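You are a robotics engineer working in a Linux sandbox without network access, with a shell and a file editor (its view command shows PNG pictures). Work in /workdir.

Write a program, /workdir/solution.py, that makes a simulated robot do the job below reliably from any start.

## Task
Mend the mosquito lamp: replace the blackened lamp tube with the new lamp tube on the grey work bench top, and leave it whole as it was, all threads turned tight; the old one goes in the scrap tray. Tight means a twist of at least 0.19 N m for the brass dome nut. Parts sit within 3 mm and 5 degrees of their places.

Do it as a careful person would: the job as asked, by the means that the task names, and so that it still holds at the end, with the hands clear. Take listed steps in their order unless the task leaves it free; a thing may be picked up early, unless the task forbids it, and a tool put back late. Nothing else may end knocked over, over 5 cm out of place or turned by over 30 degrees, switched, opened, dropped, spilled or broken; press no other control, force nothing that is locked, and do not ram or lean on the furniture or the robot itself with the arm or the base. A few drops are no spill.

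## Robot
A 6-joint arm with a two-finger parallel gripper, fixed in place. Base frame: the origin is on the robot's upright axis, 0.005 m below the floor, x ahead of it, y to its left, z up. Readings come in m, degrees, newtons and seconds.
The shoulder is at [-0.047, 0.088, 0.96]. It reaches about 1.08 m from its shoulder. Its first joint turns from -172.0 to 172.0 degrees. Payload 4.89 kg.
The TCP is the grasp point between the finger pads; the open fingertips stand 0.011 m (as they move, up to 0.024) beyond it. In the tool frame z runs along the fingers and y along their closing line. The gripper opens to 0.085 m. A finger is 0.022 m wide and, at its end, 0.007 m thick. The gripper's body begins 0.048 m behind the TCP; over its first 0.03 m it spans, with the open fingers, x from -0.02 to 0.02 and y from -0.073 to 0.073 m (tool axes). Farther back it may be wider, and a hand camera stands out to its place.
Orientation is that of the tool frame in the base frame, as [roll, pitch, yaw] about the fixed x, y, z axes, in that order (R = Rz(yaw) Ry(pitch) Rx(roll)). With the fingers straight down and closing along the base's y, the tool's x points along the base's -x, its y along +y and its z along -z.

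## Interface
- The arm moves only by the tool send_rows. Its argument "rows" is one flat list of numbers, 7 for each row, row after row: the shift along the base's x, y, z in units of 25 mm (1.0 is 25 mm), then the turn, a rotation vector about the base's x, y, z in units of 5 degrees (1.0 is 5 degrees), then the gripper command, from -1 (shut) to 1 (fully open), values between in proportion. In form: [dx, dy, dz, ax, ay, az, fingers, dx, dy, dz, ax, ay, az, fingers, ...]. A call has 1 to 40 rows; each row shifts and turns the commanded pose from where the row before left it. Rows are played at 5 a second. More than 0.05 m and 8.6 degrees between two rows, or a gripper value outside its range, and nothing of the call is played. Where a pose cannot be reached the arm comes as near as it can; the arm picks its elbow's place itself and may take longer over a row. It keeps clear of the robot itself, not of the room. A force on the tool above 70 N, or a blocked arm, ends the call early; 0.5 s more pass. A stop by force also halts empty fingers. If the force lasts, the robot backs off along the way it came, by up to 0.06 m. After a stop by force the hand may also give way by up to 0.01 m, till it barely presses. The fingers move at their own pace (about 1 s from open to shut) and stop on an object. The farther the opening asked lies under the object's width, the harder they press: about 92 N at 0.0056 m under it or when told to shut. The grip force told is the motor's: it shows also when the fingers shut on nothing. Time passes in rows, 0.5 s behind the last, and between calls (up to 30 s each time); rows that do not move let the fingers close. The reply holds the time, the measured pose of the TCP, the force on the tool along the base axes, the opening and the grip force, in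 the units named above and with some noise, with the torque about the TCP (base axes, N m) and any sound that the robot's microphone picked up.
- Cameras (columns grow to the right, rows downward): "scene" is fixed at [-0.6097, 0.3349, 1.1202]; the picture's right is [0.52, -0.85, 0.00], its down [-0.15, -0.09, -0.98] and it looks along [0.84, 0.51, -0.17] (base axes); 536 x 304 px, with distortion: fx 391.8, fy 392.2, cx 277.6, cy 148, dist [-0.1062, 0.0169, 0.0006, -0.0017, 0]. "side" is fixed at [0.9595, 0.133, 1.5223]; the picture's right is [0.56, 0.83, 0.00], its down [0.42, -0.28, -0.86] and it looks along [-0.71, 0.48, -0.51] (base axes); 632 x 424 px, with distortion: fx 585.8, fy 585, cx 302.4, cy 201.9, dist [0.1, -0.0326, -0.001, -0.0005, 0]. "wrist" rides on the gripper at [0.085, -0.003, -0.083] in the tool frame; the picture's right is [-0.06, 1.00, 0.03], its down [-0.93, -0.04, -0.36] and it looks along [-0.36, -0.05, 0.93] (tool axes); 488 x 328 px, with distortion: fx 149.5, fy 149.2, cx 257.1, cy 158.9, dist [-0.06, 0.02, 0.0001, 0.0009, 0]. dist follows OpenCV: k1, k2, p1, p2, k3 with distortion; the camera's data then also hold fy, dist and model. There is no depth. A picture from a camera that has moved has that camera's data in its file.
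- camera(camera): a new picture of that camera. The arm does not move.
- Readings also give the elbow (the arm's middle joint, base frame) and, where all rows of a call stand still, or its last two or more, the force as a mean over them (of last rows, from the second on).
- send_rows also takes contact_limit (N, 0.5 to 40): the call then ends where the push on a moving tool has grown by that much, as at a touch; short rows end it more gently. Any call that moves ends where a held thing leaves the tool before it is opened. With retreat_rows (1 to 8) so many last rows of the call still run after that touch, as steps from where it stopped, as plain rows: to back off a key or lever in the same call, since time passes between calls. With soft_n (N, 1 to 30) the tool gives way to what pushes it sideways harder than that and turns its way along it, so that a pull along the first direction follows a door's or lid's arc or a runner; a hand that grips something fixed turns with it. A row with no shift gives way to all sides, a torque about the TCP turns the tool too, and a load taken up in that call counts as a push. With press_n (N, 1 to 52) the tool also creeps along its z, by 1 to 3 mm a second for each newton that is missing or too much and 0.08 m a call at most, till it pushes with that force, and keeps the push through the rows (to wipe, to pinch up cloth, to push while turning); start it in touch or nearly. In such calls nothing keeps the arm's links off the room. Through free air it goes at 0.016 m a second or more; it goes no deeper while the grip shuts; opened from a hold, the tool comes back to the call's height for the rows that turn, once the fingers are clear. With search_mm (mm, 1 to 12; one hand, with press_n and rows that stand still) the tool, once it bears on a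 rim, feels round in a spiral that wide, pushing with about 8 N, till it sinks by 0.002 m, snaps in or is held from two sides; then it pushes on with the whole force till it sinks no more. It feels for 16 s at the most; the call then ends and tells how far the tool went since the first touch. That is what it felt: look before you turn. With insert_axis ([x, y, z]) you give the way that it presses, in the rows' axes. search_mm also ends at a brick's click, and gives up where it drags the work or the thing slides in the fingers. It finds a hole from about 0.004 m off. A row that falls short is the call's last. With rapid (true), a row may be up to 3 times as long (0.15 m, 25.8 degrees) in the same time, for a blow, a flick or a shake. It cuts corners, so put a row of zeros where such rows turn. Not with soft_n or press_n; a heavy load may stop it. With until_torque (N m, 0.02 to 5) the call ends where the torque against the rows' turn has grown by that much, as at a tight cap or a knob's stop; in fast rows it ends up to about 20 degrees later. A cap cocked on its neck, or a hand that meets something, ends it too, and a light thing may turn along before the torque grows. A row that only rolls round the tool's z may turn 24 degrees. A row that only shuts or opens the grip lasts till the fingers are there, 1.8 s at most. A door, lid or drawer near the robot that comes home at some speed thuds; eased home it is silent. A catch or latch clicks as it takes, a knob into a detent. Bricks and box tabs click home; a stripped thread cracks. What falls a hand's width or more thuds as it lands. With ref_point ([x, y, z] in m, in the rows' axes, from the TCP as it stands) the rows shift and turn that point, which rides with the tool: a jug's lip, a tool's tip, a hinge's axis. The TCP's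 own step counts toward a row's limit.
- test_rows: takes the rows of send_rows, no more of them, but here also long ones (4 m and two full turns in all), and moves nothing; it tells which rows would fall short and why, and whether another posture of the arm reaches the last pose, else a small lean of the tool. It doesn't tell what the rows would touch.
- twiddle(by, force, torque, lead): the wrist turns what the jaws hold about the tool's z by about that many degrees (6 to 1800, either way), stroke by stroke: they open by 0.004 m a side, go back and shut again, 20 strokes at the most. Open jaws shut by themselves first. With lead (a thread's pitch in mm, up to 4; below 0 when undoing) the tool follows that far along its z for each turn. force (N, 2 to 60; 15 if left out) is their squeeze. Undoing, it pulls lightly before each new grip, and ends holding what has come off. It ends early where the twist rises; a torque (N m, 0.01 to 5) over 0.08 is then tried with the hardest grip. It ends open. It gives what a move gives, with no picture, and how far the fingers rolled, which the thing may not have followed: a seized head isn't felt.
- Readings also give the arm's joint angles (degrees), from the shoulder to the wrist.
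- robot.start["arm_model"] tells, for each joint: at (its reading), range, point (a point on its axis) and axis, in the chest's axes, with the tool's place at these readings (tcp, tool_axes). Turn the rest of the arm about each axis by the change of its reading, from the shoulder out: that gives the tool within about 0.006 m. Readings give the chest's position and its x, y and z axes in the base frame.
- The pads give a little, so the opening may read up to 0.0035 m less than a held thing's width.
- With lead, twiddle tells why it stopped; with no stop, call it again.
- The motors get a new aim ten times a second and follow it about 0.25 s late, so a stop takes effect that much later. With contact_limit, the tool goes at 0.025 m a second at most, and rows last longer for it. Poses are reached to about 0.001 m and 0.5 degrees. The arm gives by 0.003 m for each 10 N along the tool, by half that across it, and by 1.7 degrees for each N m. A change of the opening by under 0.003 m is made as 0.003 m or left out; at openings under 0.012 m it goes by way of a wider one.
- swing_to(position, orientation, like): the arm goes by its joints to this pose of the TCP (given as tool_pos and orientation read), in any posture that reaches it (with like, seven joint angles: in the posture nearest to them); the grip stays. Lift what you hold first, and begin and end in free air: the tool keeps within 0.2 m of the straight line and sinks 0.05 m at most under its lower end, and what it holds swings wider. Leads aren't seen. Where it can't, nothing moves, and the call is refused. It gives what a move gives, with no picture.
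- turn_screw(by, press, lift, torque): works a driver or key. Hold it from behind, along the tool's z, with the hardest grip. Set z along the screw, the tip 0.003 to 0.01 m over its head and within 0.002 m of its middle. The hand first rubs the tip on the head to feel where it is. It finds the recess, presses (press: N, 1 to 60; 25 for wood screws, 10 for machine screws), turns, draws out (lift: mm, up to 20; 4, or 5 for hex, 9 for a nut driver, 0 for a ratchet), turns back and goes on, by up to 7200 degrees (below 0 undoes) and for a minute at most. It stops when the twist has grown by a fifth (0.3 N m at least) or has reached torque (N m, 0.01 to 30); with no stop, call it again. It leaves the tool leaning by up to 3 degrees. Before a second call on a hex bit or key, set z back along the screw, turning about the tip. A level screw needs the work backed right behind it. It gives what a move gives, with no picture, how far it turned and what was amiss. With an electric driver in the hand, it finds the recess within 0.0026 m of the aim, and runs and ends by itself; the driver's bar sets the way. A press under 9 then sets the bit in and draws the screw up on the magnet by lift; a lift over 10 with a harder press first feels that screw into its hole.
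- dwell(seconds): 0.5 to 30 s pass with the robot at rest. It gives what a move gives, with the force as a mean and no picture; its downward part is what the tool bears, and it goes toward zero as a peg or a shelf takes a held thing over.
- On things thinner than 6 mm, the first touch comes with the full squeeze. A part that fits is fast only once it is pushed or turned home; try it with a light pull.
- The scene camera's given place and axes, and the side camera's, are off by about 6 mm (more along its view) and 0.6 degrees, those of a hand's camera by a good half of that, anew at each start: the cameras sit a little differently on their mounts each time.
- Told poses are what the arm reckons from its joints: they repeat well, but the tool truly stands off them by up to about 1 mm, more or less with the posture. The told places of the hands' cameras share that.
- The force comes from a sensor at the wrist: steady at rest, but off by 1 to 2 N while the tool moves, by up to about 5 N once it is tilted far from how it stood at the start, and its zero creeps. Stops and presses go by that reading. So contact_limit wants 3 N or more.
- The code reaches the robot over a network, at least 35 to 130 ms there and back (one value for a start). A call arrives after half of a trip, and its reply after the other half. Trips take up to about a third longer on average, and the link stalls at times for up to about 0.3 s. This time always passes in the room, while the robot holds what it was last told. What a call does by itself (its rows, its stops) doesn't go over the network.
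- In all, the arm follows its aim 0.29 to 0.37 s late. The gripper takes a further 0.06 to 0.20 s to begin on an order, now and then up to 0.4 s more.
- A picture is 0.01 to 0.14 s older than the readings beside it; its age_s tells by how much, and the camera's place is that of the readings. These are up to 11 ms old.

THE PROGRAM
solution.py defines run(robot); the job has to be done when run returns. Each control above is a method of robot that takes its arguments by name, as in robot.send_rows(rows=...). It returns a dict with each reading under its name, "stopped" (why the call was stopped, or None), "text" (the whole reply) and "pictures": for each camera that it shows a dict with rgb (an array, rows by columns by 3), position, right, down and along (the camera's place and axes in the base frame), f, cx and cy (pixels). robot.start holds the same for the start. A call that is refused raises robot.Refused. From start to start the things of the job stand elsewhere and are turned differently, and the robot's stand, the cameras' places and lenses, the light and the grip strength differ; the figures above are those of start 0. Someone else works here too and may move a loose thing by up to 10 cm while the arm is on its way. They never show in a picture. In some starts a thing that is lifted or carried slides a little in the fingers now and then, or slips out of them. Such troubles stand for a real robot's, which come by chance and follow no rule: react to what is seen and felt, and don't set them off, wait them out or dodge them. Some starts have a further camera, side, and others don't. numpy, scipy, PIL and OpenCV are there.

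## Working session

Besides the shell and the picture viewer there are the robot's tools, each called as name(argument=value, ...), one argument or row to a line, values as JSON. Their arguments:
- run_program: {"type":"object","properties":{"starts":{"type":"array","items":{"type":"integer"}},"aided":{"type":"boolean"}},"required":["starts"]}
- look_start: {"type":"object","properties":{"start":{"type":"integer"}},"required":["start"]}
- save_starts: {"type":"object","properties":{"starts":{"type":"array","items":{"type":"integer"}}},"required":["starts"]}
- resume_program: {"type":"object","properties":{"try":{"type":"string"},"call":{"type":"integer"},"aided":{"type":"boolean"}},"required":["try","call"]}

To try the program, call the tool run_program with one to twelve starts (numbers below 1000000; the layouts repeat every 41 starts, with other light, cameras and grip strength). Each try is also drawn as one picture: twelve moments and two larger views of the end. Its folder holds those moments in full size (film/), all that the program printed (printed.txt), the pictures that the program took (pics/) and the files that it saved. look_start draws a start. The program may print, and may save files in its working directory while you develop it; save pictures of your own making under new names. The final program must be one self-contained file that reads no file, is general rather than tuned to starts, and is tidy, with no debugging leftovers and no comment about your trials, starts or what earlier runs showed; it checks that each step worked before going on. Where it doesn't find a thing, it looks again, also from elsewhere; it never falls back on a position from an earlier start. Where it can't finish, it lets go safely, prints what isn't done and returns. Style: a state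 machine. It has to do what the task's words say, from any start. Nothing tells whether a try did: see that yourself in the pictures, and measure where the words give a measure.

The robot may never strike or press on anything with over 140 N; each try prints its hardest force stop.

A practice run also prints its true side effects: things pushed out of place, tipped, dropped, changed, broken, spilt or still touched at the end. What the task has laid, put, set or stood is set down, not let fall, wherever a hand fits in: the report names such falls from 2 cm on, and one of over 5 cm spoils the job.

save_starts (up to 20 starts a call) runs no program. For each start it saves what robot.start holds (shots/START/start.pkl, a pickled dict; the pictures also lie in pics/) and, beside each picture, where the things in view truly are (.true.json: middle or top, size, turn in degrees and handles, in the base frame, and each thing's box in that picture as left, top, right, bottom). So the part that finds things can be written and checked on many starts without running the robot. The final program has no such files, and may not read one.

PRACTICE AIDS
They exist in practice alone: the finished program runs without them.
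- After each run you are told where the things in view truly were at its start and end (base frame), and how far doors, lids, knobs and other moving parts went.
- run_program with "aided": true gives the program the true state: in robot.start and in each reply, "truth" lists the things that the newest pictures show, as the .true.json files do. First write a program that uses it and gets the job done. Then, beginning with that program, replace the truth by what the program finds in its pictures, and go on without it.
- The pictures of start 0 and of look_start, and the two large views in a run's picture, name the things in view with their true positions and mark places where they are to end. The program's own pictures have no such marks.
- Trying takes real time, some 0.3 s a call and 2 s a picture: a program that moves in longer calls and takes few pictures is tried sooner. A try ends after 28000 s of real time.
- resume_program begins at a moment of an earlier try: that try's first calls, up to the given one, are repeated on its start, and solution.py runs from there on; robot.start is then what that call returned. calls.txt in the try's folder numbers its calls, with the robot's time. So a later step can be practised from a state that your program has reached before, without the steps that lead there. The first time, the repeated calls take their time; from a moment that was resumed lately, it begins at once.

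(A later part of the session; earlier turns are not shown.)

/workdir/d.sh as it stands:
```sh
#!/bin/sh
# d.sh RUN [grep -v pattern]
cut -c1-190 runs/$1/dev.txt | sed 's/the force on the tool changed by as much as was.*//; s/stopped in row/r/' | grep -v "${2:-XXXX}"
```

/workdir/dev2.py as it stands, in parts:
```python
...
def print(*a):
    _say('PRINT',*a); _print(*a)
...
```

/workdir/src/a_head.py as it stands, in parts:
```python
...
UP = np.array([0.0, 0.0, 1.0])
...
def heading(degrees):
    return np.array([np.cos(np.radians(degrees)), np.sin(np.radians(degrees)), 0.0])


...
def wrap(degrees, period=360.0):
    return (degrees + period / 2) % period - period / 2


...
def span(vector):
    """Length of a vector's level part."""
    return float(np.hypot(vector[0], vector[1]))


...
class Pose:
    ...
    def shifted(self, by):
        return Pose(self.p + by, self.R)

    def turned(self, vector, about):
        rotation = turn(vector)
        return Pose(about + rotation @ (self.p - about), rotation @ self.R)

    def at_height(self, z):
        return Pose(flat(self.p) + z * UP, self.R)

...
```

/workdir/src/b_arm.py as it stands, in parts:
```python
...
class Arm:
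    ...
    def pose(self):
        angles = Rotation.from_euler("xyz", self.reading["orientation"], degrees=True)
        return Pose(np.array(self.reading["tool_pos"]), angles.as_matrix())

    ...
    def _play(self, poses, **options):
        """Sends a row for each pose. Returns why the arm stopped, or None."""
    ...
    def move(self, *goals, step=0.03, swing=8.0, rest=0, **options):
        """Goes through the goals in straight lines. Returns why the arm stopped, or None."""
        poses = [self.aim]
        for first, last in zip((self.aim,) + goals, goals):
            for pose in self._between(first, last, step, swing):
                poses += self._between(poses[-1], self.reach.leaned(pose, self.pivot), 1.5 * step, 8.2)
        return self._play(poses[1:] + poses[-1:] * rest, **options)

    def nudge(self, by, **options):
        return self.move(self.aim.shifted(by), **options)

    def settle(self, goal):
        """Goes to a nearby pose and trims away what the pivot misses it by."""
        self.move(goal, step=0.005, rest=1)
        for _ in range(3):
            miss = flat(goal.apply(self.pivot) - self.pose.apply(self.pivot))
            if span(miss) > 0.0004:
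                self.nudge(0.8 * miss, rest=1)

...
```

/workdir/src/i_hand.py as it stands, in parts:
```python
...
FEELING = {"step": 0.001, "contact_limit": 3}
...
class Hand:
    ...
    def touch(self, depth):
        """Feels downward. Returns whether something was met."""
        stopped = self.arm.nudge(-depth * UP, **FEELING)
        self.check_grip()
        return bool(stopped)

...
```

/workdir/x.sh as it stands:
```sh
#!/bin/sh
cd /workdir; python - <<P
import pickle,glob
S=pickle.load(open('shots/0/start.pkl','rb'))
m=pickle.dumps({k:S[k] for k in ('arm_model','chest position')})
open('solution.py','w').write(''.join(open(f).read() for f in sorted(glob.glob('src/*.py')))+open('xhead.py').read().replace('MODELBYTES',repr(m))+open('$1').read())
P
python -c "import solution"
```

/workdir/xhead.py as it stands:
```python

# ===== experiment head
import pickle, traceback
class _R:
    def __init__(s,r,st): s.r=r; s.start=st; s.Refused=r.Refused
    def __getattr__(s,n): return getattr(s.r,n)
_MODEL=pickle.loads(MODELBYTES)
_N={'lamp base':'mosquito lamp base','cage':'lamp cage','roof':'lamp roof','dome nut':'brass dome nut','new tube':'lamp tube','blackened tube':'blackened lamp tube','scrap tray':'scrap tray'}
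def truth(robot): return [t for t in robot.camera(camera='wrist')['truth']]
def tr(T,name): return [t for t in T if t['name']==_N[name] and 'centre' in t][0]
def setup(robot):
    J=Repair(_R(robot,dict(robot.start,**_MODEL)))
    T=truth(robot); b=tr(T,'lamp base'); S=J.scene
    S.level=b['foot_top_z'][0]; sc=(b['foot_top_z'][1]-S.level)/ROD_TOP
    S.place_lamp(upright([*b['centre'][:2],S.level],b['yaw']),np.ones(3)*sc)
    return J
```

```bash
cd /workdir && python st.py '024_*' m; ./d.sh 024_start57 "stop r" | sed -n '/STATE scrap_old/,$p' | cut -c1-165 | grep -v "recognise\|confirm lamp"
```

```text
024_start41 scrap_old_tube[0,0] nut[4] c0.00 c0.19 (110) T=T (97) T=T (95)
024_start42 scrap_old_tube[0,0] new_tube[2] c0.00 c0.30 (-109) T=T (-113) T=T (-117)
024_start44 scrap_old_tube[0,0] new_tube[10] nut[7] c0.01 c0.22 (22) T=T (14) T=T (11)
024_start50 scrap_old_tube[0,0] nut[5] c0.00 c0.22 (179) T=F (175) T=F (171) T=T (169) T=T (169)
024_start53 scrap_old_tube[0,0] cage[2] c0.00 c0.26 (-81) T=T (-88) T=T (-97)
024_start57 scrap_old_tube[0,0] new_tube[4] nut[18,1] c0.00 slid:tube[0.0,0.0,0.0] c0.12 <fit_nut: the dome nut did not go into its seat> (145) T=T (138) T=T (134)
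 329.6 #151 STATE scrap_old_tube
 337.4 #155   cover 0.00
 355.8 #164   close blackened tube gap-w -0.1 22.2 [-0.09 -0.25 -0.11] j6 -57
 367.2 #168   study blackened tube pic 33 0.73 0.73 0.65 0.61 0.59 0.51 0.49 ERR[0.8 0.1 -1.2] yaw 5.8 tilt 24.8/25 SLID [0.0 0.0 0.0] [-0.0 -0.0 4.8] -> ERR[0.8 0.1
 367.2 #168   confirm scrap tray pic 33 0.70 0.73/0.94@0 0.55/0.91@22 d [-0.3 0.5] 0.6 ERR[-3.5 -1.3 -0.8] yaw 0.7 tilt 0.0/0
 379.3 #170     touch True bottom 7.7
 390.3 #173 STATE scrap_old_tube
 397.1 #177   cover 0.12
 397.1 #177 STATE fit_new_tube
 412.4 #184   confirm new tube pic 38 0.71 0.71/0.92@0 d [-0.2 -0.4] -0.8 ERR[-0.2 -0.3 -0.3] yaw 0.5 tilt 0.0/0
 424.8 #191   close new tube gap-w -0.1 22.7 [-0.39 -0.22  0.2 ] j6 66
 435.6 #195   study new tube pic 39 0.80 0.80 0.72 0.52 0.53 0.52 0.49 ERR[0.3 -0.4 -0.1] yaw 1.8 tilt 0.2/0 
 442.9 #197   study new tube pic 40 0.71 0.71 0.55 0.44 0.48 0.47 0.40 ERR[0.7 -0.4 -0.6] yaw -1.0 tilt 0.2/0 
 449.5 #202     touch True bottom 33.6 seat [0.8 -0.3 13.4]
 454.2 #206     touch True bottom 33.4 seat [0.2 -0.3 13.2]
 458.0 #209     touch True bottom 33.6 seat [0.1 1.0 13.4]
 458.9 #211   study new tube pic 41 0.68 0.68 0.62 0.45 0.43 0.44 0.46 ERR[0.7 -0.9 -0.9] yaw 0.0 tilt 0.2/0 
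 467.9 #216     touch True bottom 19.8 seat [-0.9 0.3 -0.4]
 472.1 #219   confirm new tube pic 42 0.69 0.70/0.82@0 0.52/0.76@7 d [0.1 -0.8] -0.5 ERR[0.5 -1.2 -0.1] yaw 0.4 tilt 0.0/0
 472.1 #219 STATE fit_cage
 487.2 #226   confirm cage pic 45 0.73 0.73/0.82@0 0.44/0.44@20 d [-0.2 -0.4] 0.1 ERR[0.8 -0.7 -0.9] yaw -0.3 tilt 0.0/0
 497.9 #231   close cage gap-w -0.2 25.9 [-0.2  -0.24  0.07] j6 6
 508.5 #236   study cage pic 46 0.86 0.86 0.86 0.58 0.57 0.57 0.51 ERR[0.1 -0.1 -0.6] yaw -0.2 tilt 0.2/0 
 516.0 #238   study cage pic 47 0.82 0.83 0.83 0.56 0.56 0.56 0.50 ERR[0.1 -1.0 -1.4] yaw -0.3 tilt 0.2/0 
 522.3 #240     touch True bottom 19.9 seat [0.5 0.1 0.2]
 526.2 #243   confirm cage pic 48 0.70 0.70/0.84@0 0.50/0.83@17 d [-0.4 0.4] -0.5 ERR[-0.2 -0.5 -1.2] yaw -0.5 tilt 0.0/0
 526.2 #243 STATE fit_roof
 544.8 #250   confirm roof pic 51 0.71 0.71/0.99@0 0.42/0.71@19 d [0.6 0.2] 0.1 ERR[-0.3 -0.6 -1.2] yaw 0.1 tilt 0.0/0
 552.5 #254   close roof gap-w 0.1 25.6 [-0.39 -0.16  0.16] j6 -34
 563.3 #259   study roof pic 52 0.41 0.41 0.41 0.23 0.25 0.22 0.23 ERR[0.4 -0.4 -1.6] yaw 6.0 tilt 0.3/0 
 565.8 #261   study roof pic 53 0.40 0.40 0.36 0.24 0.19 0.35 0.36 ERR[-0.2 -0.5 -2.1] yaw 6.0 tilt 0.2/0 
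 577.6 #266     touch True bottom 129.5 seat [0.5 -0.5 4.7]
 585.4 #267     feel_round [-0.56 -0.8   2.91] t: 585.4 tool_pos: [0.1093, 0.6661, 0.901] orientation: [-179.9, -0.1, -141.0] contact_force: [-0.4, -0.4, 0.4] mean f
 589.8 #271   confirm roof pic 54 0.81 0.82/0.98@0 0.43/0.74@24 d [-2.0 1.7] -6.1 ERR[0.2 -1.3 -0.4] yaw -0.2 tilt 0.0/0
 589.8 #271 STATE fit_nut
 607.6 #278   confirm dome nut pic 57 0.72 0.72/0.88@0 d [0.0 -0.1] 0.0 ERR[-0.5 -1.0 -0.9] yaw 0.0 tilt 0.0/0
 615.7 #282   close dome nut gap-w 0.6 29.4 [-0.27  0.11 -0.08] j6 -1
 626.4 #287   study dome nut pic 58 0.63 0.64 0.25 0.22 0.38 0.40 0.35 ERR[-0.2 -1.0 -1.2] yaw 0.0 tilt 0.5/0 
 628.7 #289   study dome nut pic 59 0.69 0.69 0.24 0.39 0.38 0.29 0.30 ERR[0.0 -1.3 -1.7] yaw 0.0 tilt 0.2/0 
 632.4 #291     touch True bottom 160.4 seat [-0.2 0.5 5.8]
 637.4 #295     touch True bottom 160.4 seat [0.1 -0.4 5.8]
 644.7 #301     touch True bottom 159.1 seat [1.9 0.5 4.5]
 645.6 #303   study dome nut pic 60 0.70 0.70 0.32 0.23 0.29 0.33 0.00 ERR[-0.4 -0.6 -1.6] yaw 0.0 tilt 0.6/1 
 648.8 #305     touch True bottom 160.3 seat [0.6 0.3 5.7]
 655.7 #311     touch True bottom 160.4 seat [-1.3 0.2 5.8]
 662.8 #317     touch True bottom 160.4 seat [-0.4 -0.0 5.8]
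 663.6 #319   study dome nut pic 61 0.70 0.70 0.30 0.16 0.21 0.34 0.00 ERR[0.3 -1.2 -0.9] yaw 0.0 tilt 0.4/0 
 666.8 #321     touch True bottom 160.2 seat [1.1 -0.7 5.6]
 670.6 #324     touch True bottom 160.2 seat [-1.1 -0.9 5.6]
 677.7 #330     touch True bottom 160.6 seat [-0.5 2.1 6.0]
 678.5 #332   study dome nut pic 62 0.70 0.70 0.36 0.50 0.53 0.22 0.00 ERR[-0.0 -0.3 -1.7] yaw 0.0 tilt 0.4/0 
 684.8 #337     touch True bottom 160.4 seat [-0.1 2.0 5.8]
 690.8 #342     touch True bottom 160.3 seat [0.6 0.9 5.7]
 697.8 #348     touch True bottom 160.3 seat [-0.2 -1.1 5.7]
 698.7 #350   study dome nut pic 63 0.70 0.70 0.28 0.23 0.30 0.31 0.00 ERR[0.3 -1.4 -1.7] yaw 0.0 tilt 0.2/0 
 701.9 #352     touch True bottom 160.5 seat [-0.6 0.9 5.9]
 705.8 #355     touch True bottom 160.3 seat [1.3 1.9 5.7]
 709.6 #358     touch True bottom 160.5 seat [0.1 -2.4 5.9]
 710.4 #360   study dome nut pic 64 0.68 0.68 0.37 0.29 0.28 0.30 0.00 ERR[0.3 -1.5 -1.4] yaw 0.0 tilt 0.2/0 
 717.0 #365     touch True bottom 160.0 seat [1.9 0.1 5.4]
 720.7 #368     touch True bottom 160.3 seat [-0.9 -2.4 5.7]
 724.7 #371     touch True bottom 160.5 seat [-1.5 1.5 5.9]
 725.5 #372 PRINT fit_nut: the dome nut did not go into its seat
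 725.5 #372 STATE recover
 734.6 #377   study dome nut pic 65 0.68 0.69 0.33 0.37 0.36 0.48 0.46 ERR[-0.4 -1.0 -1.7] yaw 0.0 tilt 0.2/0 
 747.7 #379     touch True bottom -0.0
 753.0 #382   confirm dome nut pic 66 0.60 0.60/0.50@0 d [0.2 -0.1] 0.0 ERR[-0.5 -1.1 -0.9] yaw 0.0 tilt 0.0/0
 761.0 #386 STATE fit_nut
 779.3 #393   confirm dome nut pic 71 0.71 0.71/0.88@0 d [0.1 -0.1] 0.0 ERR[-0.5 -1.2 -0.9] yaw 0.0 tilt 0.0/0
 788.0 #397   close dome nut gap-w 0.6 28.8 [-0.69 -0.07  0.55] j6 -2
 798.6 #402   study dome nut pic 72 0.66 0.67 0.24 0.34 0.34 0.42 0.38 ERR[-0.4 -0.8 -1.4] yaw 0.0 tilt 0.3/0 
 800.9 #404   study dome nut pic 73 0.68 0.68 0.34 0.26 0.53 0.35 0.29 ERR[-0.2 -1.4 -2.0] yaw 0.0 tilt 0.3/0 
 808.7 #409     touch True bottom 152.9 seat [-0.6 -0.1 -1.7]
 812.0 #412   confirm dome nut pic 74 0.71 0.72/0.86@0 d [0.1 -1.1] 0.0 ERR[-0.5 -1.3 0.7] yaw 0.0 tilt 0.0/0
 812.0 #412 STATE run_nut_down
 974.7 #490   wrench run_down True rise 0.6 axis 0.6 0.3 0.2 0.6 0.5 0.0 0.2 0.2 0.2 0.1 0.0 0.1 0.1 0.2 0.1 0.0 0.1 0.0 [-0.8  0.2  0. ] 22.4 ERR[-0.7 0.4 -0.6] yaw
 978.0 #492 STATE tighten_nut
 985.2 #495   nutyaw 145
1011.8 #515   wrench tighten True rise 0.6 axis 0.3 0.2 0.04/0/0.0 [-0.55  0.11 -0.51] 0.1 ERR[0.2 -1.0 -0.6] yaw -3.1 tilt 0.0/0
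1025.7 #522   nutyaw 138
1054.3 #542   wrench tighten True rise 0.6 axis 0.5 0.3 0.01/-0/-0.1 [-0.56  0.26 -0.7 ] 0.0 ERR[0.5 -0.5 -0.6] yaw -3.0 tilt 0.0/0
1061.0 #546 STATE inspect
1061.0 #547   confirm roof pic 82 0.68 0.68/0.96@0 0.38/0.65@28 d [-0.2 -0.2] -0.4 ERR[0.3 -0.7 -0.4] yaw 0.1 tilt 0.0/0
1061.0 #547   confirm dome nut pic 82 0.73 0.74/0.54@0 0.28/0.31@8 d [0.6 -1.5] 0.0 ERR[1.1 -1.0 0.3] yaw 0.0 tilt 0.0/0
1064.2 #548 PRINT The lamp is mended; its nut took a twist of 0.30 N m.
1064.2 #548   nutyaw 134
1064.2 #550 END [('p base', [0.109, 0.666, 0.824], -53.0, 0), ('p tube', [0.123, 0.648, 0.812], 127.0, 0), ('p tube', [0.096, 0.684, 0.812], -53.0, 0), ('p cage', [0
```

```bash
cd /workdir && for s in 41 44 50 53 42; do echo == $s; ./d.sh 024_start$s "stop r" | sed -n '/STATE fit_roof/,/STATE run_nut/p' | cut -c1-135 | grep "touch\|feel\|confirm roof\|confirm lamp"; done; ./d.sh 024_start44 "stop r" | sed -n '/STATE fit_new/,/STATE fit_cage/p' | cut -c1-165
```

```text
== 41
 644.7 #276   confirm roof pic 55 0.68 0.68/0.99@0 0.39/0.70@20 d [0.6 0.4] 0.0 ERR[-0.9 -0.3 -0.9] yaw -0.3 tilt 0.0/0
 666.9 #286   confirm lamp base pic 56 0.69 0.69/0.50@0 0.53/0.51@31 d [0.4 -0.4] -0.1 ERR[-0.0 -0.5 -0.9] yaw -0.3 tilt 0.0/0
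 679.7 #290     touch True bottom 123.1 seat [0.0 -0.1 -0.7]
 683.2 #293   confirm roof pic 58 0.79 0.79/0.99@0 0.43/0.73@25 d [-0.6 -0.2] -0.1 ERR[-1.0 -0.3 -0.1] yaw -0.3 tilt 0.0/0
 720.5 #309   confirm lamp base pic 62 0.78 0.78/0.98@0 0.45/0.84@34 d [-0.2 -0.4] -0.3 ERR[-0.6 -0.4 -0.9] yaw -0.5 tilt 0.0/0
 729.3 #315     touch True bottom 158.0 seat [-0.3 0.3 4.6]
 733.5 #318     touch True bottom 159.2 seat [0.7 -0.1 5.8]
 740.1 #323     touch True bottom 159.2 seat [-0.2 -0.8 5.8]
 748.8 #330     touch True bottom 153.0 seat [0.0 1.4 -0.4]
== 44
 604.6 #296   confirm roof pic 53 0.75 0.75/0.99@0 0.42/0.70@25 d [0.9 -0.3] -0.0 ERR[0.6 0.1 -0.2] yaw -0.0 tilt 0.0/0
 623.4 #305   confirm lamp base pic 54 0.62 0.62/0.42@0 0.51/0.51@31 d [0.0 -0.4] -0.3 ERR[0.3 0.1 0.0] yaw 0.2 tilt 0.0/0
 638.8 #312     touch True bottom 125.7 seat [0.1 -0.1 -0.2]
 642.4 #315   confirm roof pic 56 0.74 0.74/0.99@0 0.37/0.75@19 d [-0.4 -0.4] -0.0 ERR[-0.1 -0.9 0.7] yaw -0.5 tilt 0.0/0
 681.0 #333   confirm lamp base pic 60 0.71 0.71/0.99@0 0.40/0.85@31 d [-0.2 -0.1] -0.0 ERR[0.1 0.4 0.0] yaw 0.4 tilt 0.0/0
 690.1 #340     touch True bottom 161.1 seat [-0.2 0.6 5.2]
 694.1 #343     touch True bottom 162.3 seat [0.7 -1.0 6.4]
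 701.1 #349     touch True bottom 162.1 seat [-0.4 -0.6 6.2]
 705.2 #353     touch True bottom 161.9 seat [0.7 0.1 6.0]
 712.4 #359     touch True bottom 161.4 seat [-1.1 0.7 5.5]
 719.6 #365     touch True bottom 162.3 seat [1.2 0.2 6.4]
 724.8 #369     touch True bottom 154.6 seat [-0.5 1.7 -1.3]
== 50
 609.0 #265   confirm roof pic 50 0.83 0.83/0.99@0 0.44/0.71@23 d [0.7 0.5] -0.0 ERR[-0.7 1.3 -1.0] yaw 0.2 tilt 0.0/0
 630.4 #275   confirm lamp base pic 51 0.77 0.77/0.47@0 0.56/0.33@25 d [-0.2 0.1] -0.0 ERR[0.1 0.6 -0.3] yaw -0.4 tilt 0.0/0
 647.0 #282     touch True bottom 118.6 seat [0.2 -0.2 -0.9]
 650.9 #285   confirm roof pic 53 0.85 0.85/0.99@0 0.47/0.74@20 d [-0.4 -0.3] -0.4 ERR[-0.1 1.2 0.5] yaw 0.2 tilt 0.0/0
 692.8 #304   confirm lamp base pic 57 0.78 0.78/0.97@0 0.44/0.89@29 d [-0.3 0.0] -0.3 ERR[0.0 0.5 -0.3] yaw -0.6 tilt 0.0/0
 702.0 #310     touch True bottom 152.0 seat [-0.0 -0.3 4.0]
 710.1 #316     touch True bottom 153.2 seat [0.2 1.3 5.2]
 718.0 #322     touch True bottom 153.1 seat [0.5 0.8 5.1]
 724.9 #328     touch True bottom 153.3 seat [-0.7 0.4 5.3]
 733.9 #334     touch True bottom 146.1 seat [0.3 -0.8 -1.9]
== 53
 630.0 #289   confirm roof pic 50 0.77 0.77/0.99@0 0.45/0.73@19 d [0.4 0.0] -0.0 ERR[0.4 0.8 -0.6] yaw -0.5 tilt 0.0/0
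 650.3 #299   confirm lamp base pic 51 0.72 0.72/0.45@0 0.57/0.41@31 d [0.0 0.2] -0.5 ERR[0.5 0.3 -0.7] yaw -0.0 tilt 0.0/0
 665.1 #305     touch True bottom 120.7 seat [0.4 0.2 -1.0]
 668.8 #308   confirm roof pic 53 0.75 0.75/0.99@0 0.41/0.75@18 d [-0.4 -0.4] -0.1 ERR[0.0 0.7 0.1] yaw -0.6 tilt 0.0/0
 708.2 #327   confirm lamp base pic 57 0.75 0.75/0.99@0 0.37/0.92@26 d [-0.4 -0.3] 0.2 ERR[0.1 -0.3 -0.7] yaw 0.6 tilt 0.0/0
 715.4 #331     touch True bottom 150.6 seat [0.5 -0.1 -0.2]
== 42
 598.1 #270   confirm roof pic 55 0.67 0.67/0.91@0 0.43/0.72@18 d [0.2 -0.1] 0.2 ERR[-0.4 0.6 -0.1] yaw 0.0 tilt 0.0/0
 620.8 #282   confirm lamp base pic 56 0.73 0.73/0.50@0 0.64/0.48@32 d [0.7 -0.1] -0.3 ERR[0.9 0.6 -0.1] yaw -0.2 tilt 0.0/0
 629.9 #286     touch True bottom 138.8 seat [0.2 -0.3 16.8]
 635.0 #287     feel_round [-0.81 -0.83  1.6 ] t: 635.0 tool_pos: [0.5346, 0.6821, 0.8979] orientation: [-179.9, 0.1, -158.9] contact_f
 638.5 #290   confirm roof pic 58 0.78 0.78/0.99@0 0.45/0.74@22 d [0.5 -0.4] -0.0 ERR[-0.3 0.3 -0.2] yaw 0.1 tilt 0.0/0
 678.6 #309   confirm lamp base pic 62 0.83 0.83/0.97@0 0.49/0.87@27 d [0.8 -0.3] -0.3 ERR[1.0 0.4 -0.1] yaw -0.2 tilt 0.0/0
 688.8 #316     touch True bottom 149.9 seat [-0.8 0.4 -1.2]
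 409.4 #181 STATE fit_new_tube
 418.3 #185   recognise new tube pic 37 2 0.58/0.64@0 0.33/0.42@5 0.32/0.47@1 0.28/0.47@4 ERR[0.5 -0.0 0.0] yaw -0.4 tilt 0.0/0
 426.0 #188   confirm new tube pic 38 0.60 0.60/0.55@0 d [0.4 -0.7] -0.3 ERR[0.9 -0.8 0.0] yaw -0.7 tilt 0.0/0
 437.9 #195   close new tube gap-w -0.3 24.9 [0.15 0.43 1.06] j6 -11
 447.9 #199   study new tube pic 39 0.66 0.66 0.57 0.41 0.41 0.42 0.42 ERR[0.4 -1.0 0.2] yaw -0.6 tilt 0.2/0 
 447.9 #199   confirm lamp base pic 39 0.66 0.67/0.34@0 0.50/0.41@31 d [1.3 -1.3] 0.2 ERR[1.6 -0.8 0.0] yaw 0.7 tilt 0.0/0
 455.4 #201   study new tube pic 40 0.64 0.61 0.54 0.39 0.38 0.36 0.37 ERR[0.9 -0.7 0.9] yaw 0.4 tilt 0.1/0 
 462.0 #206     touch True bottom 33.9 seat [-0.3 0.1 13.5]
 469.3 #212     touch True bottom 33.9 seat [1.0 -0.7 13.5]
 476.4 #218     touch True bottom 33.7 seat [-0.0 0.5 13.3]
 477.3 #220   study new tube pic 41 0.64 0.64 0.58 0.41 0.37 0.34 0.45 ERR[1.2 -1.3 0.9] yaw 1.8 tilt 0.1/0 
 483.8 #225     touch True bottom 33.8 seat [-0.2 -0.2 13.4]
 491.0 #231     touch True bottom 33.8 seat [-0.8 -0.5 13.4]
 498.1 #237     touch True bottom 33.9 seat [0.6 0.1 13.5]
 499.0 #239   study new tube pic 42 0.64 0.64 0.56 0.40 0.38 0.42 0.43 ERR[1.0 -0.5 0.6] yaw 2.4 tilt 0.1/0 
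 504.4 #243     touch True bottom 34.0 seat [-0.1 0.5 13.6]
 511.5 #249     touch True bottom 33.7 seat [-0.4 -1.3 13.3]
 518.7 #255     touch True bottom 33.9 seat [-0.1 1.1 13.5]
 519.6 #257   study new tube pic 43 0.64 0.64 0.55 0.37 0.34 0.33 0.44 ERR[0.9 -1.0 0.8] yaw 1.8 tilt 0.4/0 
 526.7 #260     touch True bottom 20.0 seat [-1.0 0.1 -0.4]
 530.9 #263   confirm new tube pic 44 0.60 0.60/0.71@0 d [0.2 -0.2] -0.2 ERR[1.0 -0.5 1.4] yaw 1.3 tilt 0.0/0
 530.9 #263 STATE fit_cage
```

```bash
cd /workdir && grep -c "touch.*seat" /dev/null; for r in runs/015_* runs/016_*; do echo -n "$(sed -n '/STATE fit_nut/,$p' $r/dev.txt | grep -c 'touch.*seat') "; done; echo; ./d.sh 024_start44 "stop r" | grep "study cage\|study dome"|cut -c1-60; cat > e14.py <<'E'
def run(robot):
    J=setup(robot); A,H,S=J.arm,J.hand,J.scene
    name={25:'new tube',26:'new tube',27:'dome nut',28:'dome nut'}.get(round(A.gap*1e3),'cage')
    A.opening=A.gap-(0.0038 if name=='new tube' else 0.0077); A.aim=A.pose.shifted(-A.GIVE*A.force)
    def rel():
        T=truth(robot); b=tr(T,'lamp base')
        t=min([t for t in T if t['name']==_N[name]],key=lambda t:span(np.array(t['centre'])-A.pose.p))
        return '%s %s tilt %s lamp %s %s'%(((np.array(t['centre'])-A.pose.p)*1e3).round(),round(wrap(t['yaw']-A.pose.yaw)),t['tilt'],b['centre'][:2],b['yaw'])
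    P0=A.pose; z=lambda:(A.pose.p[2]-P0.p[2])*1e3
    print(name,rel())
    for k in range(7):
        A.move(A.aim.at_height(P0.p[2]-0.01),step=0.003)
        A.settle(P0.shifted(-0.01*UP+0.0017*heading(k*137+40)).turned((k%3-1)*1.5*UP,P0.p))
        A.nudge(-0.012*UP,**FEELING); z0=z(); t=A.reading['t']
        A._play([A.aim]*3,press_n=4,search_mm=3); txt=A.reading['text'].split('\n')[-1][-130:]; A.aim=A.pose.shifted(-A.GIVE*A.force)
        print('%.1f -> %.1f'%(z0,z()),((A.pose.p-P0.p)[:2]*1e3).round(1),A.force,'%.0fs'%(A.reading['t']-t),rel(),A.reading['stopped'])
E
./x.sh e14.py
```

```text
0
1 1 1 1 4 0 1 1 1 1 1 1 1 1 0 1 1 1 1 1 1 1 
 229.1 #109   study dome nut pic 20 0.69 0.69 0.28 0.34 0.20
 317.3 #145   study cage pic 26 0.77 0.56 0.58 0.50 0.50 0.4
 568.8 #282   study cage pic 48 0.76 0.76 0.73 0.51 0.51 0.4
 576.3 #284   study cage pic 49 0.71 0.70 0.57 0.50 0.50 0.4
 681.0 #333   study dome nut pic 60 0.68 0.30 0.24 0.24 0.20
 683.2 #335   study dome nut pic 61 0.64 0.63 0.25 0.28 0.20
 702.0 #351   study dome nut pic 62 0.64 0.62 0.32 0.27 0.18
 720.5 #367   study dome nut pic 63 0.65 0.64 0.33 0.31 0.22
```

resume_program(
  try="024_start44",
  call=201,
  aided=true,
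)

```text
start 44: the program ran to its end; ended at 563 s after 52 calls; force stops 0; side effects: mz tube a is still touched; picture: runs/025_start44/film.png
truly, at the start (base frame, m): mosquito lamp base middle [0.476, 0.749, 0.819], turned -74.0 degrees; lamp tube middle [0.279, 0.852, 0.787], turned 78.0 degrees; lamp tube middle [0.469, 0.771, 0.806], turned -74.0 degrees; lamp cage middle [0.476, 0.749, 0.813], turned -74.0 degrees; lamp roof middle [0.476, 0.749, 0.875], turned -74.0 degrees; brass dome nut middle [0.476, 0.749, 0.899], turned 86.0 degrees; blackened lamp tube middle [0.482, 0.727, 0.806], turned -74.0 degrees; scrap tray top [0.626, 0.629, 0.742], turned -37.0 degrees; tennis ball middle [0.16, 0.762, 0.775], turned 28.0 degrees; brown lost property dish middle [0.16, 0.762, 0.751], turned 28.0 degrees
truly, at the end (base frame, m): mosquito lamp base middle [0.476, 0.749, 0.819], turned -74.0 degrees; lamp tube middle [0.482, 0.728, 0.807], turned 105.0 degrees; lamp tube middle [0.469, 0.771, 0.806], turned -74.0 degrees; lamp cage middle [0.372, 0.629, 0.794], turned -135.0 degrees; lamp roof middle [0.5, 0.573, 0.75], turned -45.0 degrees; brass dome nut middle [0.372, 0.733, 0.748], turned 116.0 degrees; blackened lamp tube middle [0.632, 0.625, 0.749], turned -37.0 degrees; scrap tray top [0.626, 0.629, 0.742], turned -37.0 degrees; scrap tray middle [0.626, 0.629, 0.752], turned -37.0 degrees; lamp leaflet middle [0.609, 0.987, 0.861], turned -44.0 degrees; tennis ball middle [0.16, 0.762, 0.775], turned 28.0 degrees; brown lost property dish middle [0.16, 0.762, 0.751], turned 28.0 degrees; yellow pump head middle [0.145, 0.915, 0.748], turned -78.0 degrees; pink pump middle [0.185, 0.987, 0.796], turned -32.0 degrees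; yellow pump middle [0.142, 1.014, 0.796], turned -32.0 degrees; thumb nut middle [0.062, 0.842, 0.749], turned -68.0 degrees
new tube [ -1.   0. -50.] -179 tilt 0 lamp [0.476, 0.749] -74.0
-14.2 -> -27.8 [ 0.6 -1.3] [-0.21  0.15  4.28] 7s [ -0.   1. -51.] -179 tilt 0 lamp [0.476, 0.749] -74.0 stopped in row 3: it sank and bears again, or is held from two sides; the commanded pose is now the measured one
-14.2 -> -27.9 [-0.2 -1.6] [-0.16  0.07  3.92] 7s [ -0.   1. -51.] -179 tilt 0 lamp [0.476, 0.749] -74.0 stopped in row 3: it sank and bears again, or is held from two sides; the commanded pose is now the measured one
-21.9 -> -27.5 [-2.1 -0.4] [-0.28 -0.04  4.46] 18s [  1.  -0. -50.] -179 tilt 2 lamp [0.476, 0.749] -74.0 None
-14.0 -> -27.9 [0.2 0.4] [-0.45 -0.13  3.43] 5s [ -1.  -0. -50.] -179 tilt 2 lamp [0.476, 0.749] -74.0 stopped in row 3: it sank and bears again, or is held from two sides; the commanded pose is now the measured one
-14.6 -> -27.8 [-1.5  0.3] [0.4  0.23 3.89] 6s [  1.   0. -50.] -179 tilt 2 lamp [0.476, 0.749] -74.0 stopped in row 3: it sank and bears again, or is held from two sides; the commanded pose is now the measured one
-14.6 -> -28.0 [ 1.2 -0.6] [-0.47  0.19  2.85] 4s [ -1.  -0. -50.] -179 tilt 1 lamp [0.476, 0.749] -74.0 stopped in row 3: it sank and bears again, or is held from two sides; the commanded pose is now the measured one
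-14.2 -> -27.9 [-0.7 -0.1] [-0.09  0.06  3.16] 5s [  0.  -1. -50.] -179 tilt 2 lamp [0.476, 0.749] -74.0 stopped in row 3: it sank and bears again, or is held from two sides; the commanded pose is now the measured one
```

resume_program(
  try="024_start44",
  call=284,
  aided=true,
)

```text
start 44: the program ran to its end; ended at 683 s after 47 calls; force stops 0; side effects: mz cage is still touched; picture: runs/026_start44/film.png
truly, at the start (base frame, m): mosquito lamp base middle [0.476, 0.749, 0.819], turned -74.0 degrees; lamp tube middle [0.279, 0.852, 0.787], turned 78.0 degrees; lamp tube middle [0.469, 0.771, 0.806], turned -74.0 degrees; lamp cage middle [0.476, 0.749, 0.813], turned -74.0 degrees; lamp roof middle [0.476, 0.749, 0.875], turned -74.0 degrees; brass dome nut middle [0.476, 0.749, 0.899], turned 86.0 degrees; blackened lamp tube middle [0.482, 0.727, 0.806], turned -74.0 degrees; scrap tray top [0.626, 0.629, 0.742], turned -37.0 degrees; tennis ball middle [0.16, 0.762, 0.775], turned 28.0 degrees; brown lost property dish middle [0.16, 0.762, 0.751], turned 28.0 degrees
truly, at the end (base frame, m): mosquito lamp base middle [0.476, 0.749, 0.819], turned -73.0 degrees; lamp tube middle [0.482, 0.728, 0.806], turned 106.0 degrees; lamp tube middle [0.469, 0.771, 0.806], turned -73.0 degrees; lamp cage middle [0.476, 0.749, 0.813], turned -74.0 degrees; lamp roof middle [0.5, 0.573, 0.75], turned -45.0 degrees; brass dome nut middle [0.372, 0.733, 0.748], turned 116.0 degrees; blackened lamp tube middle [0.632, 0.625, 0.749], turned -37.0 degrees; scrap tray top [0.626, 0.629, 0.742], turned -37.0 degrees; scrap tray middle [0.626, 0.629, 0.752], turned -37.0 degrees; lamp leaflet middle [0.609, 0.987, 0.861],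 turned -44.0 degrees; tennis ball middle [0.16, 0.762, 0.775], turned 28.0 degrees; brown lost property dish middle [0.16, 0.762, 0.751], turned 28.0 degrees; pink pump middle [0.185, 0.987, 0.796], turned -32.0 degrees; yellow pump head middle [0.145, 0.915, 0.748], turned -78.0 degrees; yellow pump middle [0.142, 1.014, 0.796], turned -32.0 degrees; thumb nut middle [0.062, 0.842, 0.749], turned -68.0 degrees
cage [ -0.   0. -42.] 0 tilt 0 lamp [0.476, 0.749] -74.0
-13.8 -> -27.9 [0.7 1. ] [-0.17 -0.24  2.74] 5s [ -1.  -1. -43.] 0 tilt 0 lamp [0.476, 0.749] -74.0 stopped in row 3: it sank and bears again, or is held from two sides; the commanded pose is now the measured one
-14.1 -> -27.4 [-0.7  0.9] [-0.11 -0.12  2.03] 4s [ -1.   1. -42.] -1 tilt 1 lamp [0.476, 0.749] -74.0 stopped in row 3: it sank and bears again, or is held from two sides; the commanded pose is now the measured one
-13.5 -> -27.5 [0.1 0.5] [-0.41 -0.07  3.63] 17s [ -0.   0. -42.] 0 tilt 0 lamp [0.476, 0.749] -73.0 stopped in row 3: it sank and bears again, or is held from two sides; the commanded pose is now the measured one
-13.7 -> -27.5 [-0.7  0.6] [-0.26 -0.18  3.45] 14s [ -1.  -0. -42.] 0 tilt 1 lamp [0.476, 0.749] -73.0 stopped in row 3: it sank and bears again, or is held from two sides; the commanded pose is now the measured one
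-13.6 -> -27.8 [-0.4 -0.5] [-0.38  0.52  2.26] 4s [ -1.   0. -42.] 0 tilt 0 lamp [0.476, 0.749] -73.0 stopped in row 3: it sank and bears again, or is held from two sides; the commanded pose is now the measured one
-13.8 -> -27.7 [0.4 1.3] [-0.35 -0.09  3.07] 8s [ -1.   0. -43.] 0 tilt 0 lamp [0.476, 0.749] -73.0 stopped in row 3: it sank and bears again, or is held from two sides; the commanded pose is now the measured one
-14.1 -> -27.6 [0.5 0.6] [-0.92  0.04  2.76] 6s [ -1.  -0. -43.] -1 tilt 0 lamp [0.476, 0.749] -73.0 stopped in row 3: it sank and bears again, or is held from two sides; the commanded pose is now the measured one
```

resume_program(
  try="024_start44",
  call=335,
  aided=true,
)

```text
start 44: the program ran to its end; ended at 784 s after 50 calls; force stops 0; side effects: mz nut is still touched; picture: runs/027_start44/film.png
truly, at the start (base frame, m): mosquito lamp base middle [0.476, 0.749, 0.819], turned -74.0 degrees; lamp tube middle [0.279, 0.852, 0.787], turned 78.0 degrees; lamp tube middle [0.469, 0.771, 0.806], turned -74.0 degrees; lamp cage middle [0.476, 0.749, 0.813], turned -74.0 degrees; lamp roof middle [0.476, 0.749, 0.875], turned -74.0 degrees; brass dome nut middle [0.476, 0.749, 0.899], turned 86.0 degrees; blackened lamp tube middle [0.482, 0.727, 0.806], turned -74.0 degrees; scrap tray top [0.626, 0.629, 0.742], turned -37.0 degrees; tennis ball middle [0.16, 0.762, 0.775], turned 28.0 degrees; brown lost property dish middle [0.16, 0.762, 0.751], turned 28.0 degrees
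truly, at the end (base frame, m): mosquito lamp base middle [0.476, 0.747, 0.819], turned -74.0 degrees; lamp tube middle [0.482, 0.726, 0.806], turned 106.0 degrees; lamp tube middle [0.47, 0.769, 0.806], turned -74.0 degrees; lamp cage middle [0.475, 0.747, 0.813], turned -74.0 degrees; lamp roof middle [0.476, 0.748, 0.875], turned -74.0 degrees; brass dome nut middle [0.476, 0.747, 0.903], turned 148.0 degrees; blackened lamp tube middle [0.632, 0.625, 0.749], turned -37.0 degrees; scrap tray top [0.626, 0.629, 0.742], turned -37.0 degrees; scrap tray middle [0.626, 0.629, 0.752], turned -37.0 degrees; lamp leaflet middle [0.609, 0.987, 0.861], turned -44.0 degrees; tennis ball middle [0.16, 0.762, 0.775], turned 28.0 degrees; brown lost property dish middle [0.16, 0.762, 0.751], turned 28.0 degrees; pink pump middle [0.185, 0.987, 0.796], turned -32.0 degrees; yellow pump head middle [0.145, 0.915, 0.748], turned -78.0 degrees; yellow pump middle [0.142, 1.014, 0.796], turned -32.0 degrees
dome nut [  0.   0. -16.] -78 tilt 0 lamp [0.476, 0.749] -74.0
-15.2 -> -22.7 [-0.8 -0.8] [-1.24 -0.82  3.17] 4s [ -0.   0. -16.] -78 tilt 0 lamp [0.476, 0.749] -74.0 stopped in row 3: it sank and bears again, or is held from two sides; the commanded pose is now the measured one
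-19.1 -> -22.5 [-0.2 -2.6] [-0.66 -0.41  4.12] 18s [ -1.   0. -16.] -78 tilt 0 lamp [0.476, 0.747] -74.0 None
-15.7 -> -22.7 [-0.8 -2.4] [-2.22 -1.68  2.9 ] 3s [ -0.  -0. -16.] -78 tilt 0 lamp [0.476, 0.747] -74.0 stopped in row 3: it sank and bears again, or is held from two sides; the commanded pose is now the measured one
-15.1 -> -22.7 [-0.6 -2.7] [-0.59 -0.84  3.71] 8s [ -0.   0. -16.] -77 tilt 0 lamp [0.476, 0.747] -74.0 stopped in row 3: it sank and bears again, or is held from two sides; the commanded pose is now the measured one
-15.0 -> -22.6 [-0.9 -2.8] [-0.2  -0.95  3.11] 4s [ -0.   0. -16.] -77 tilt 0 lamp [0.476, 0.747] -74.0 stopped in row 3: it sank and bears again, or is held from two sides; the commanded pose is now the measured one
-15.0 -> -22.6 [-0.8 -2.6] [-0.54 -0.4   3.73] 6s [ -0.   0. -16.] -77 tilt 0 lamp [0.476, 0.747] -74.0 stopped in row 3: it sank and bears again, or is held from two sides; the commanded pose is now the measured one
-15.1 -> -22.7 [-0.6 -2.6] [-0.01 -0.78  3.69] 6s [ -0.   0. -16.] -77 tilt 0 lamp [0.476, 0.747] -74.0 stopped in row 3: it sank and bears again, or is held from two sides; the commanded pose is now the measured one
```

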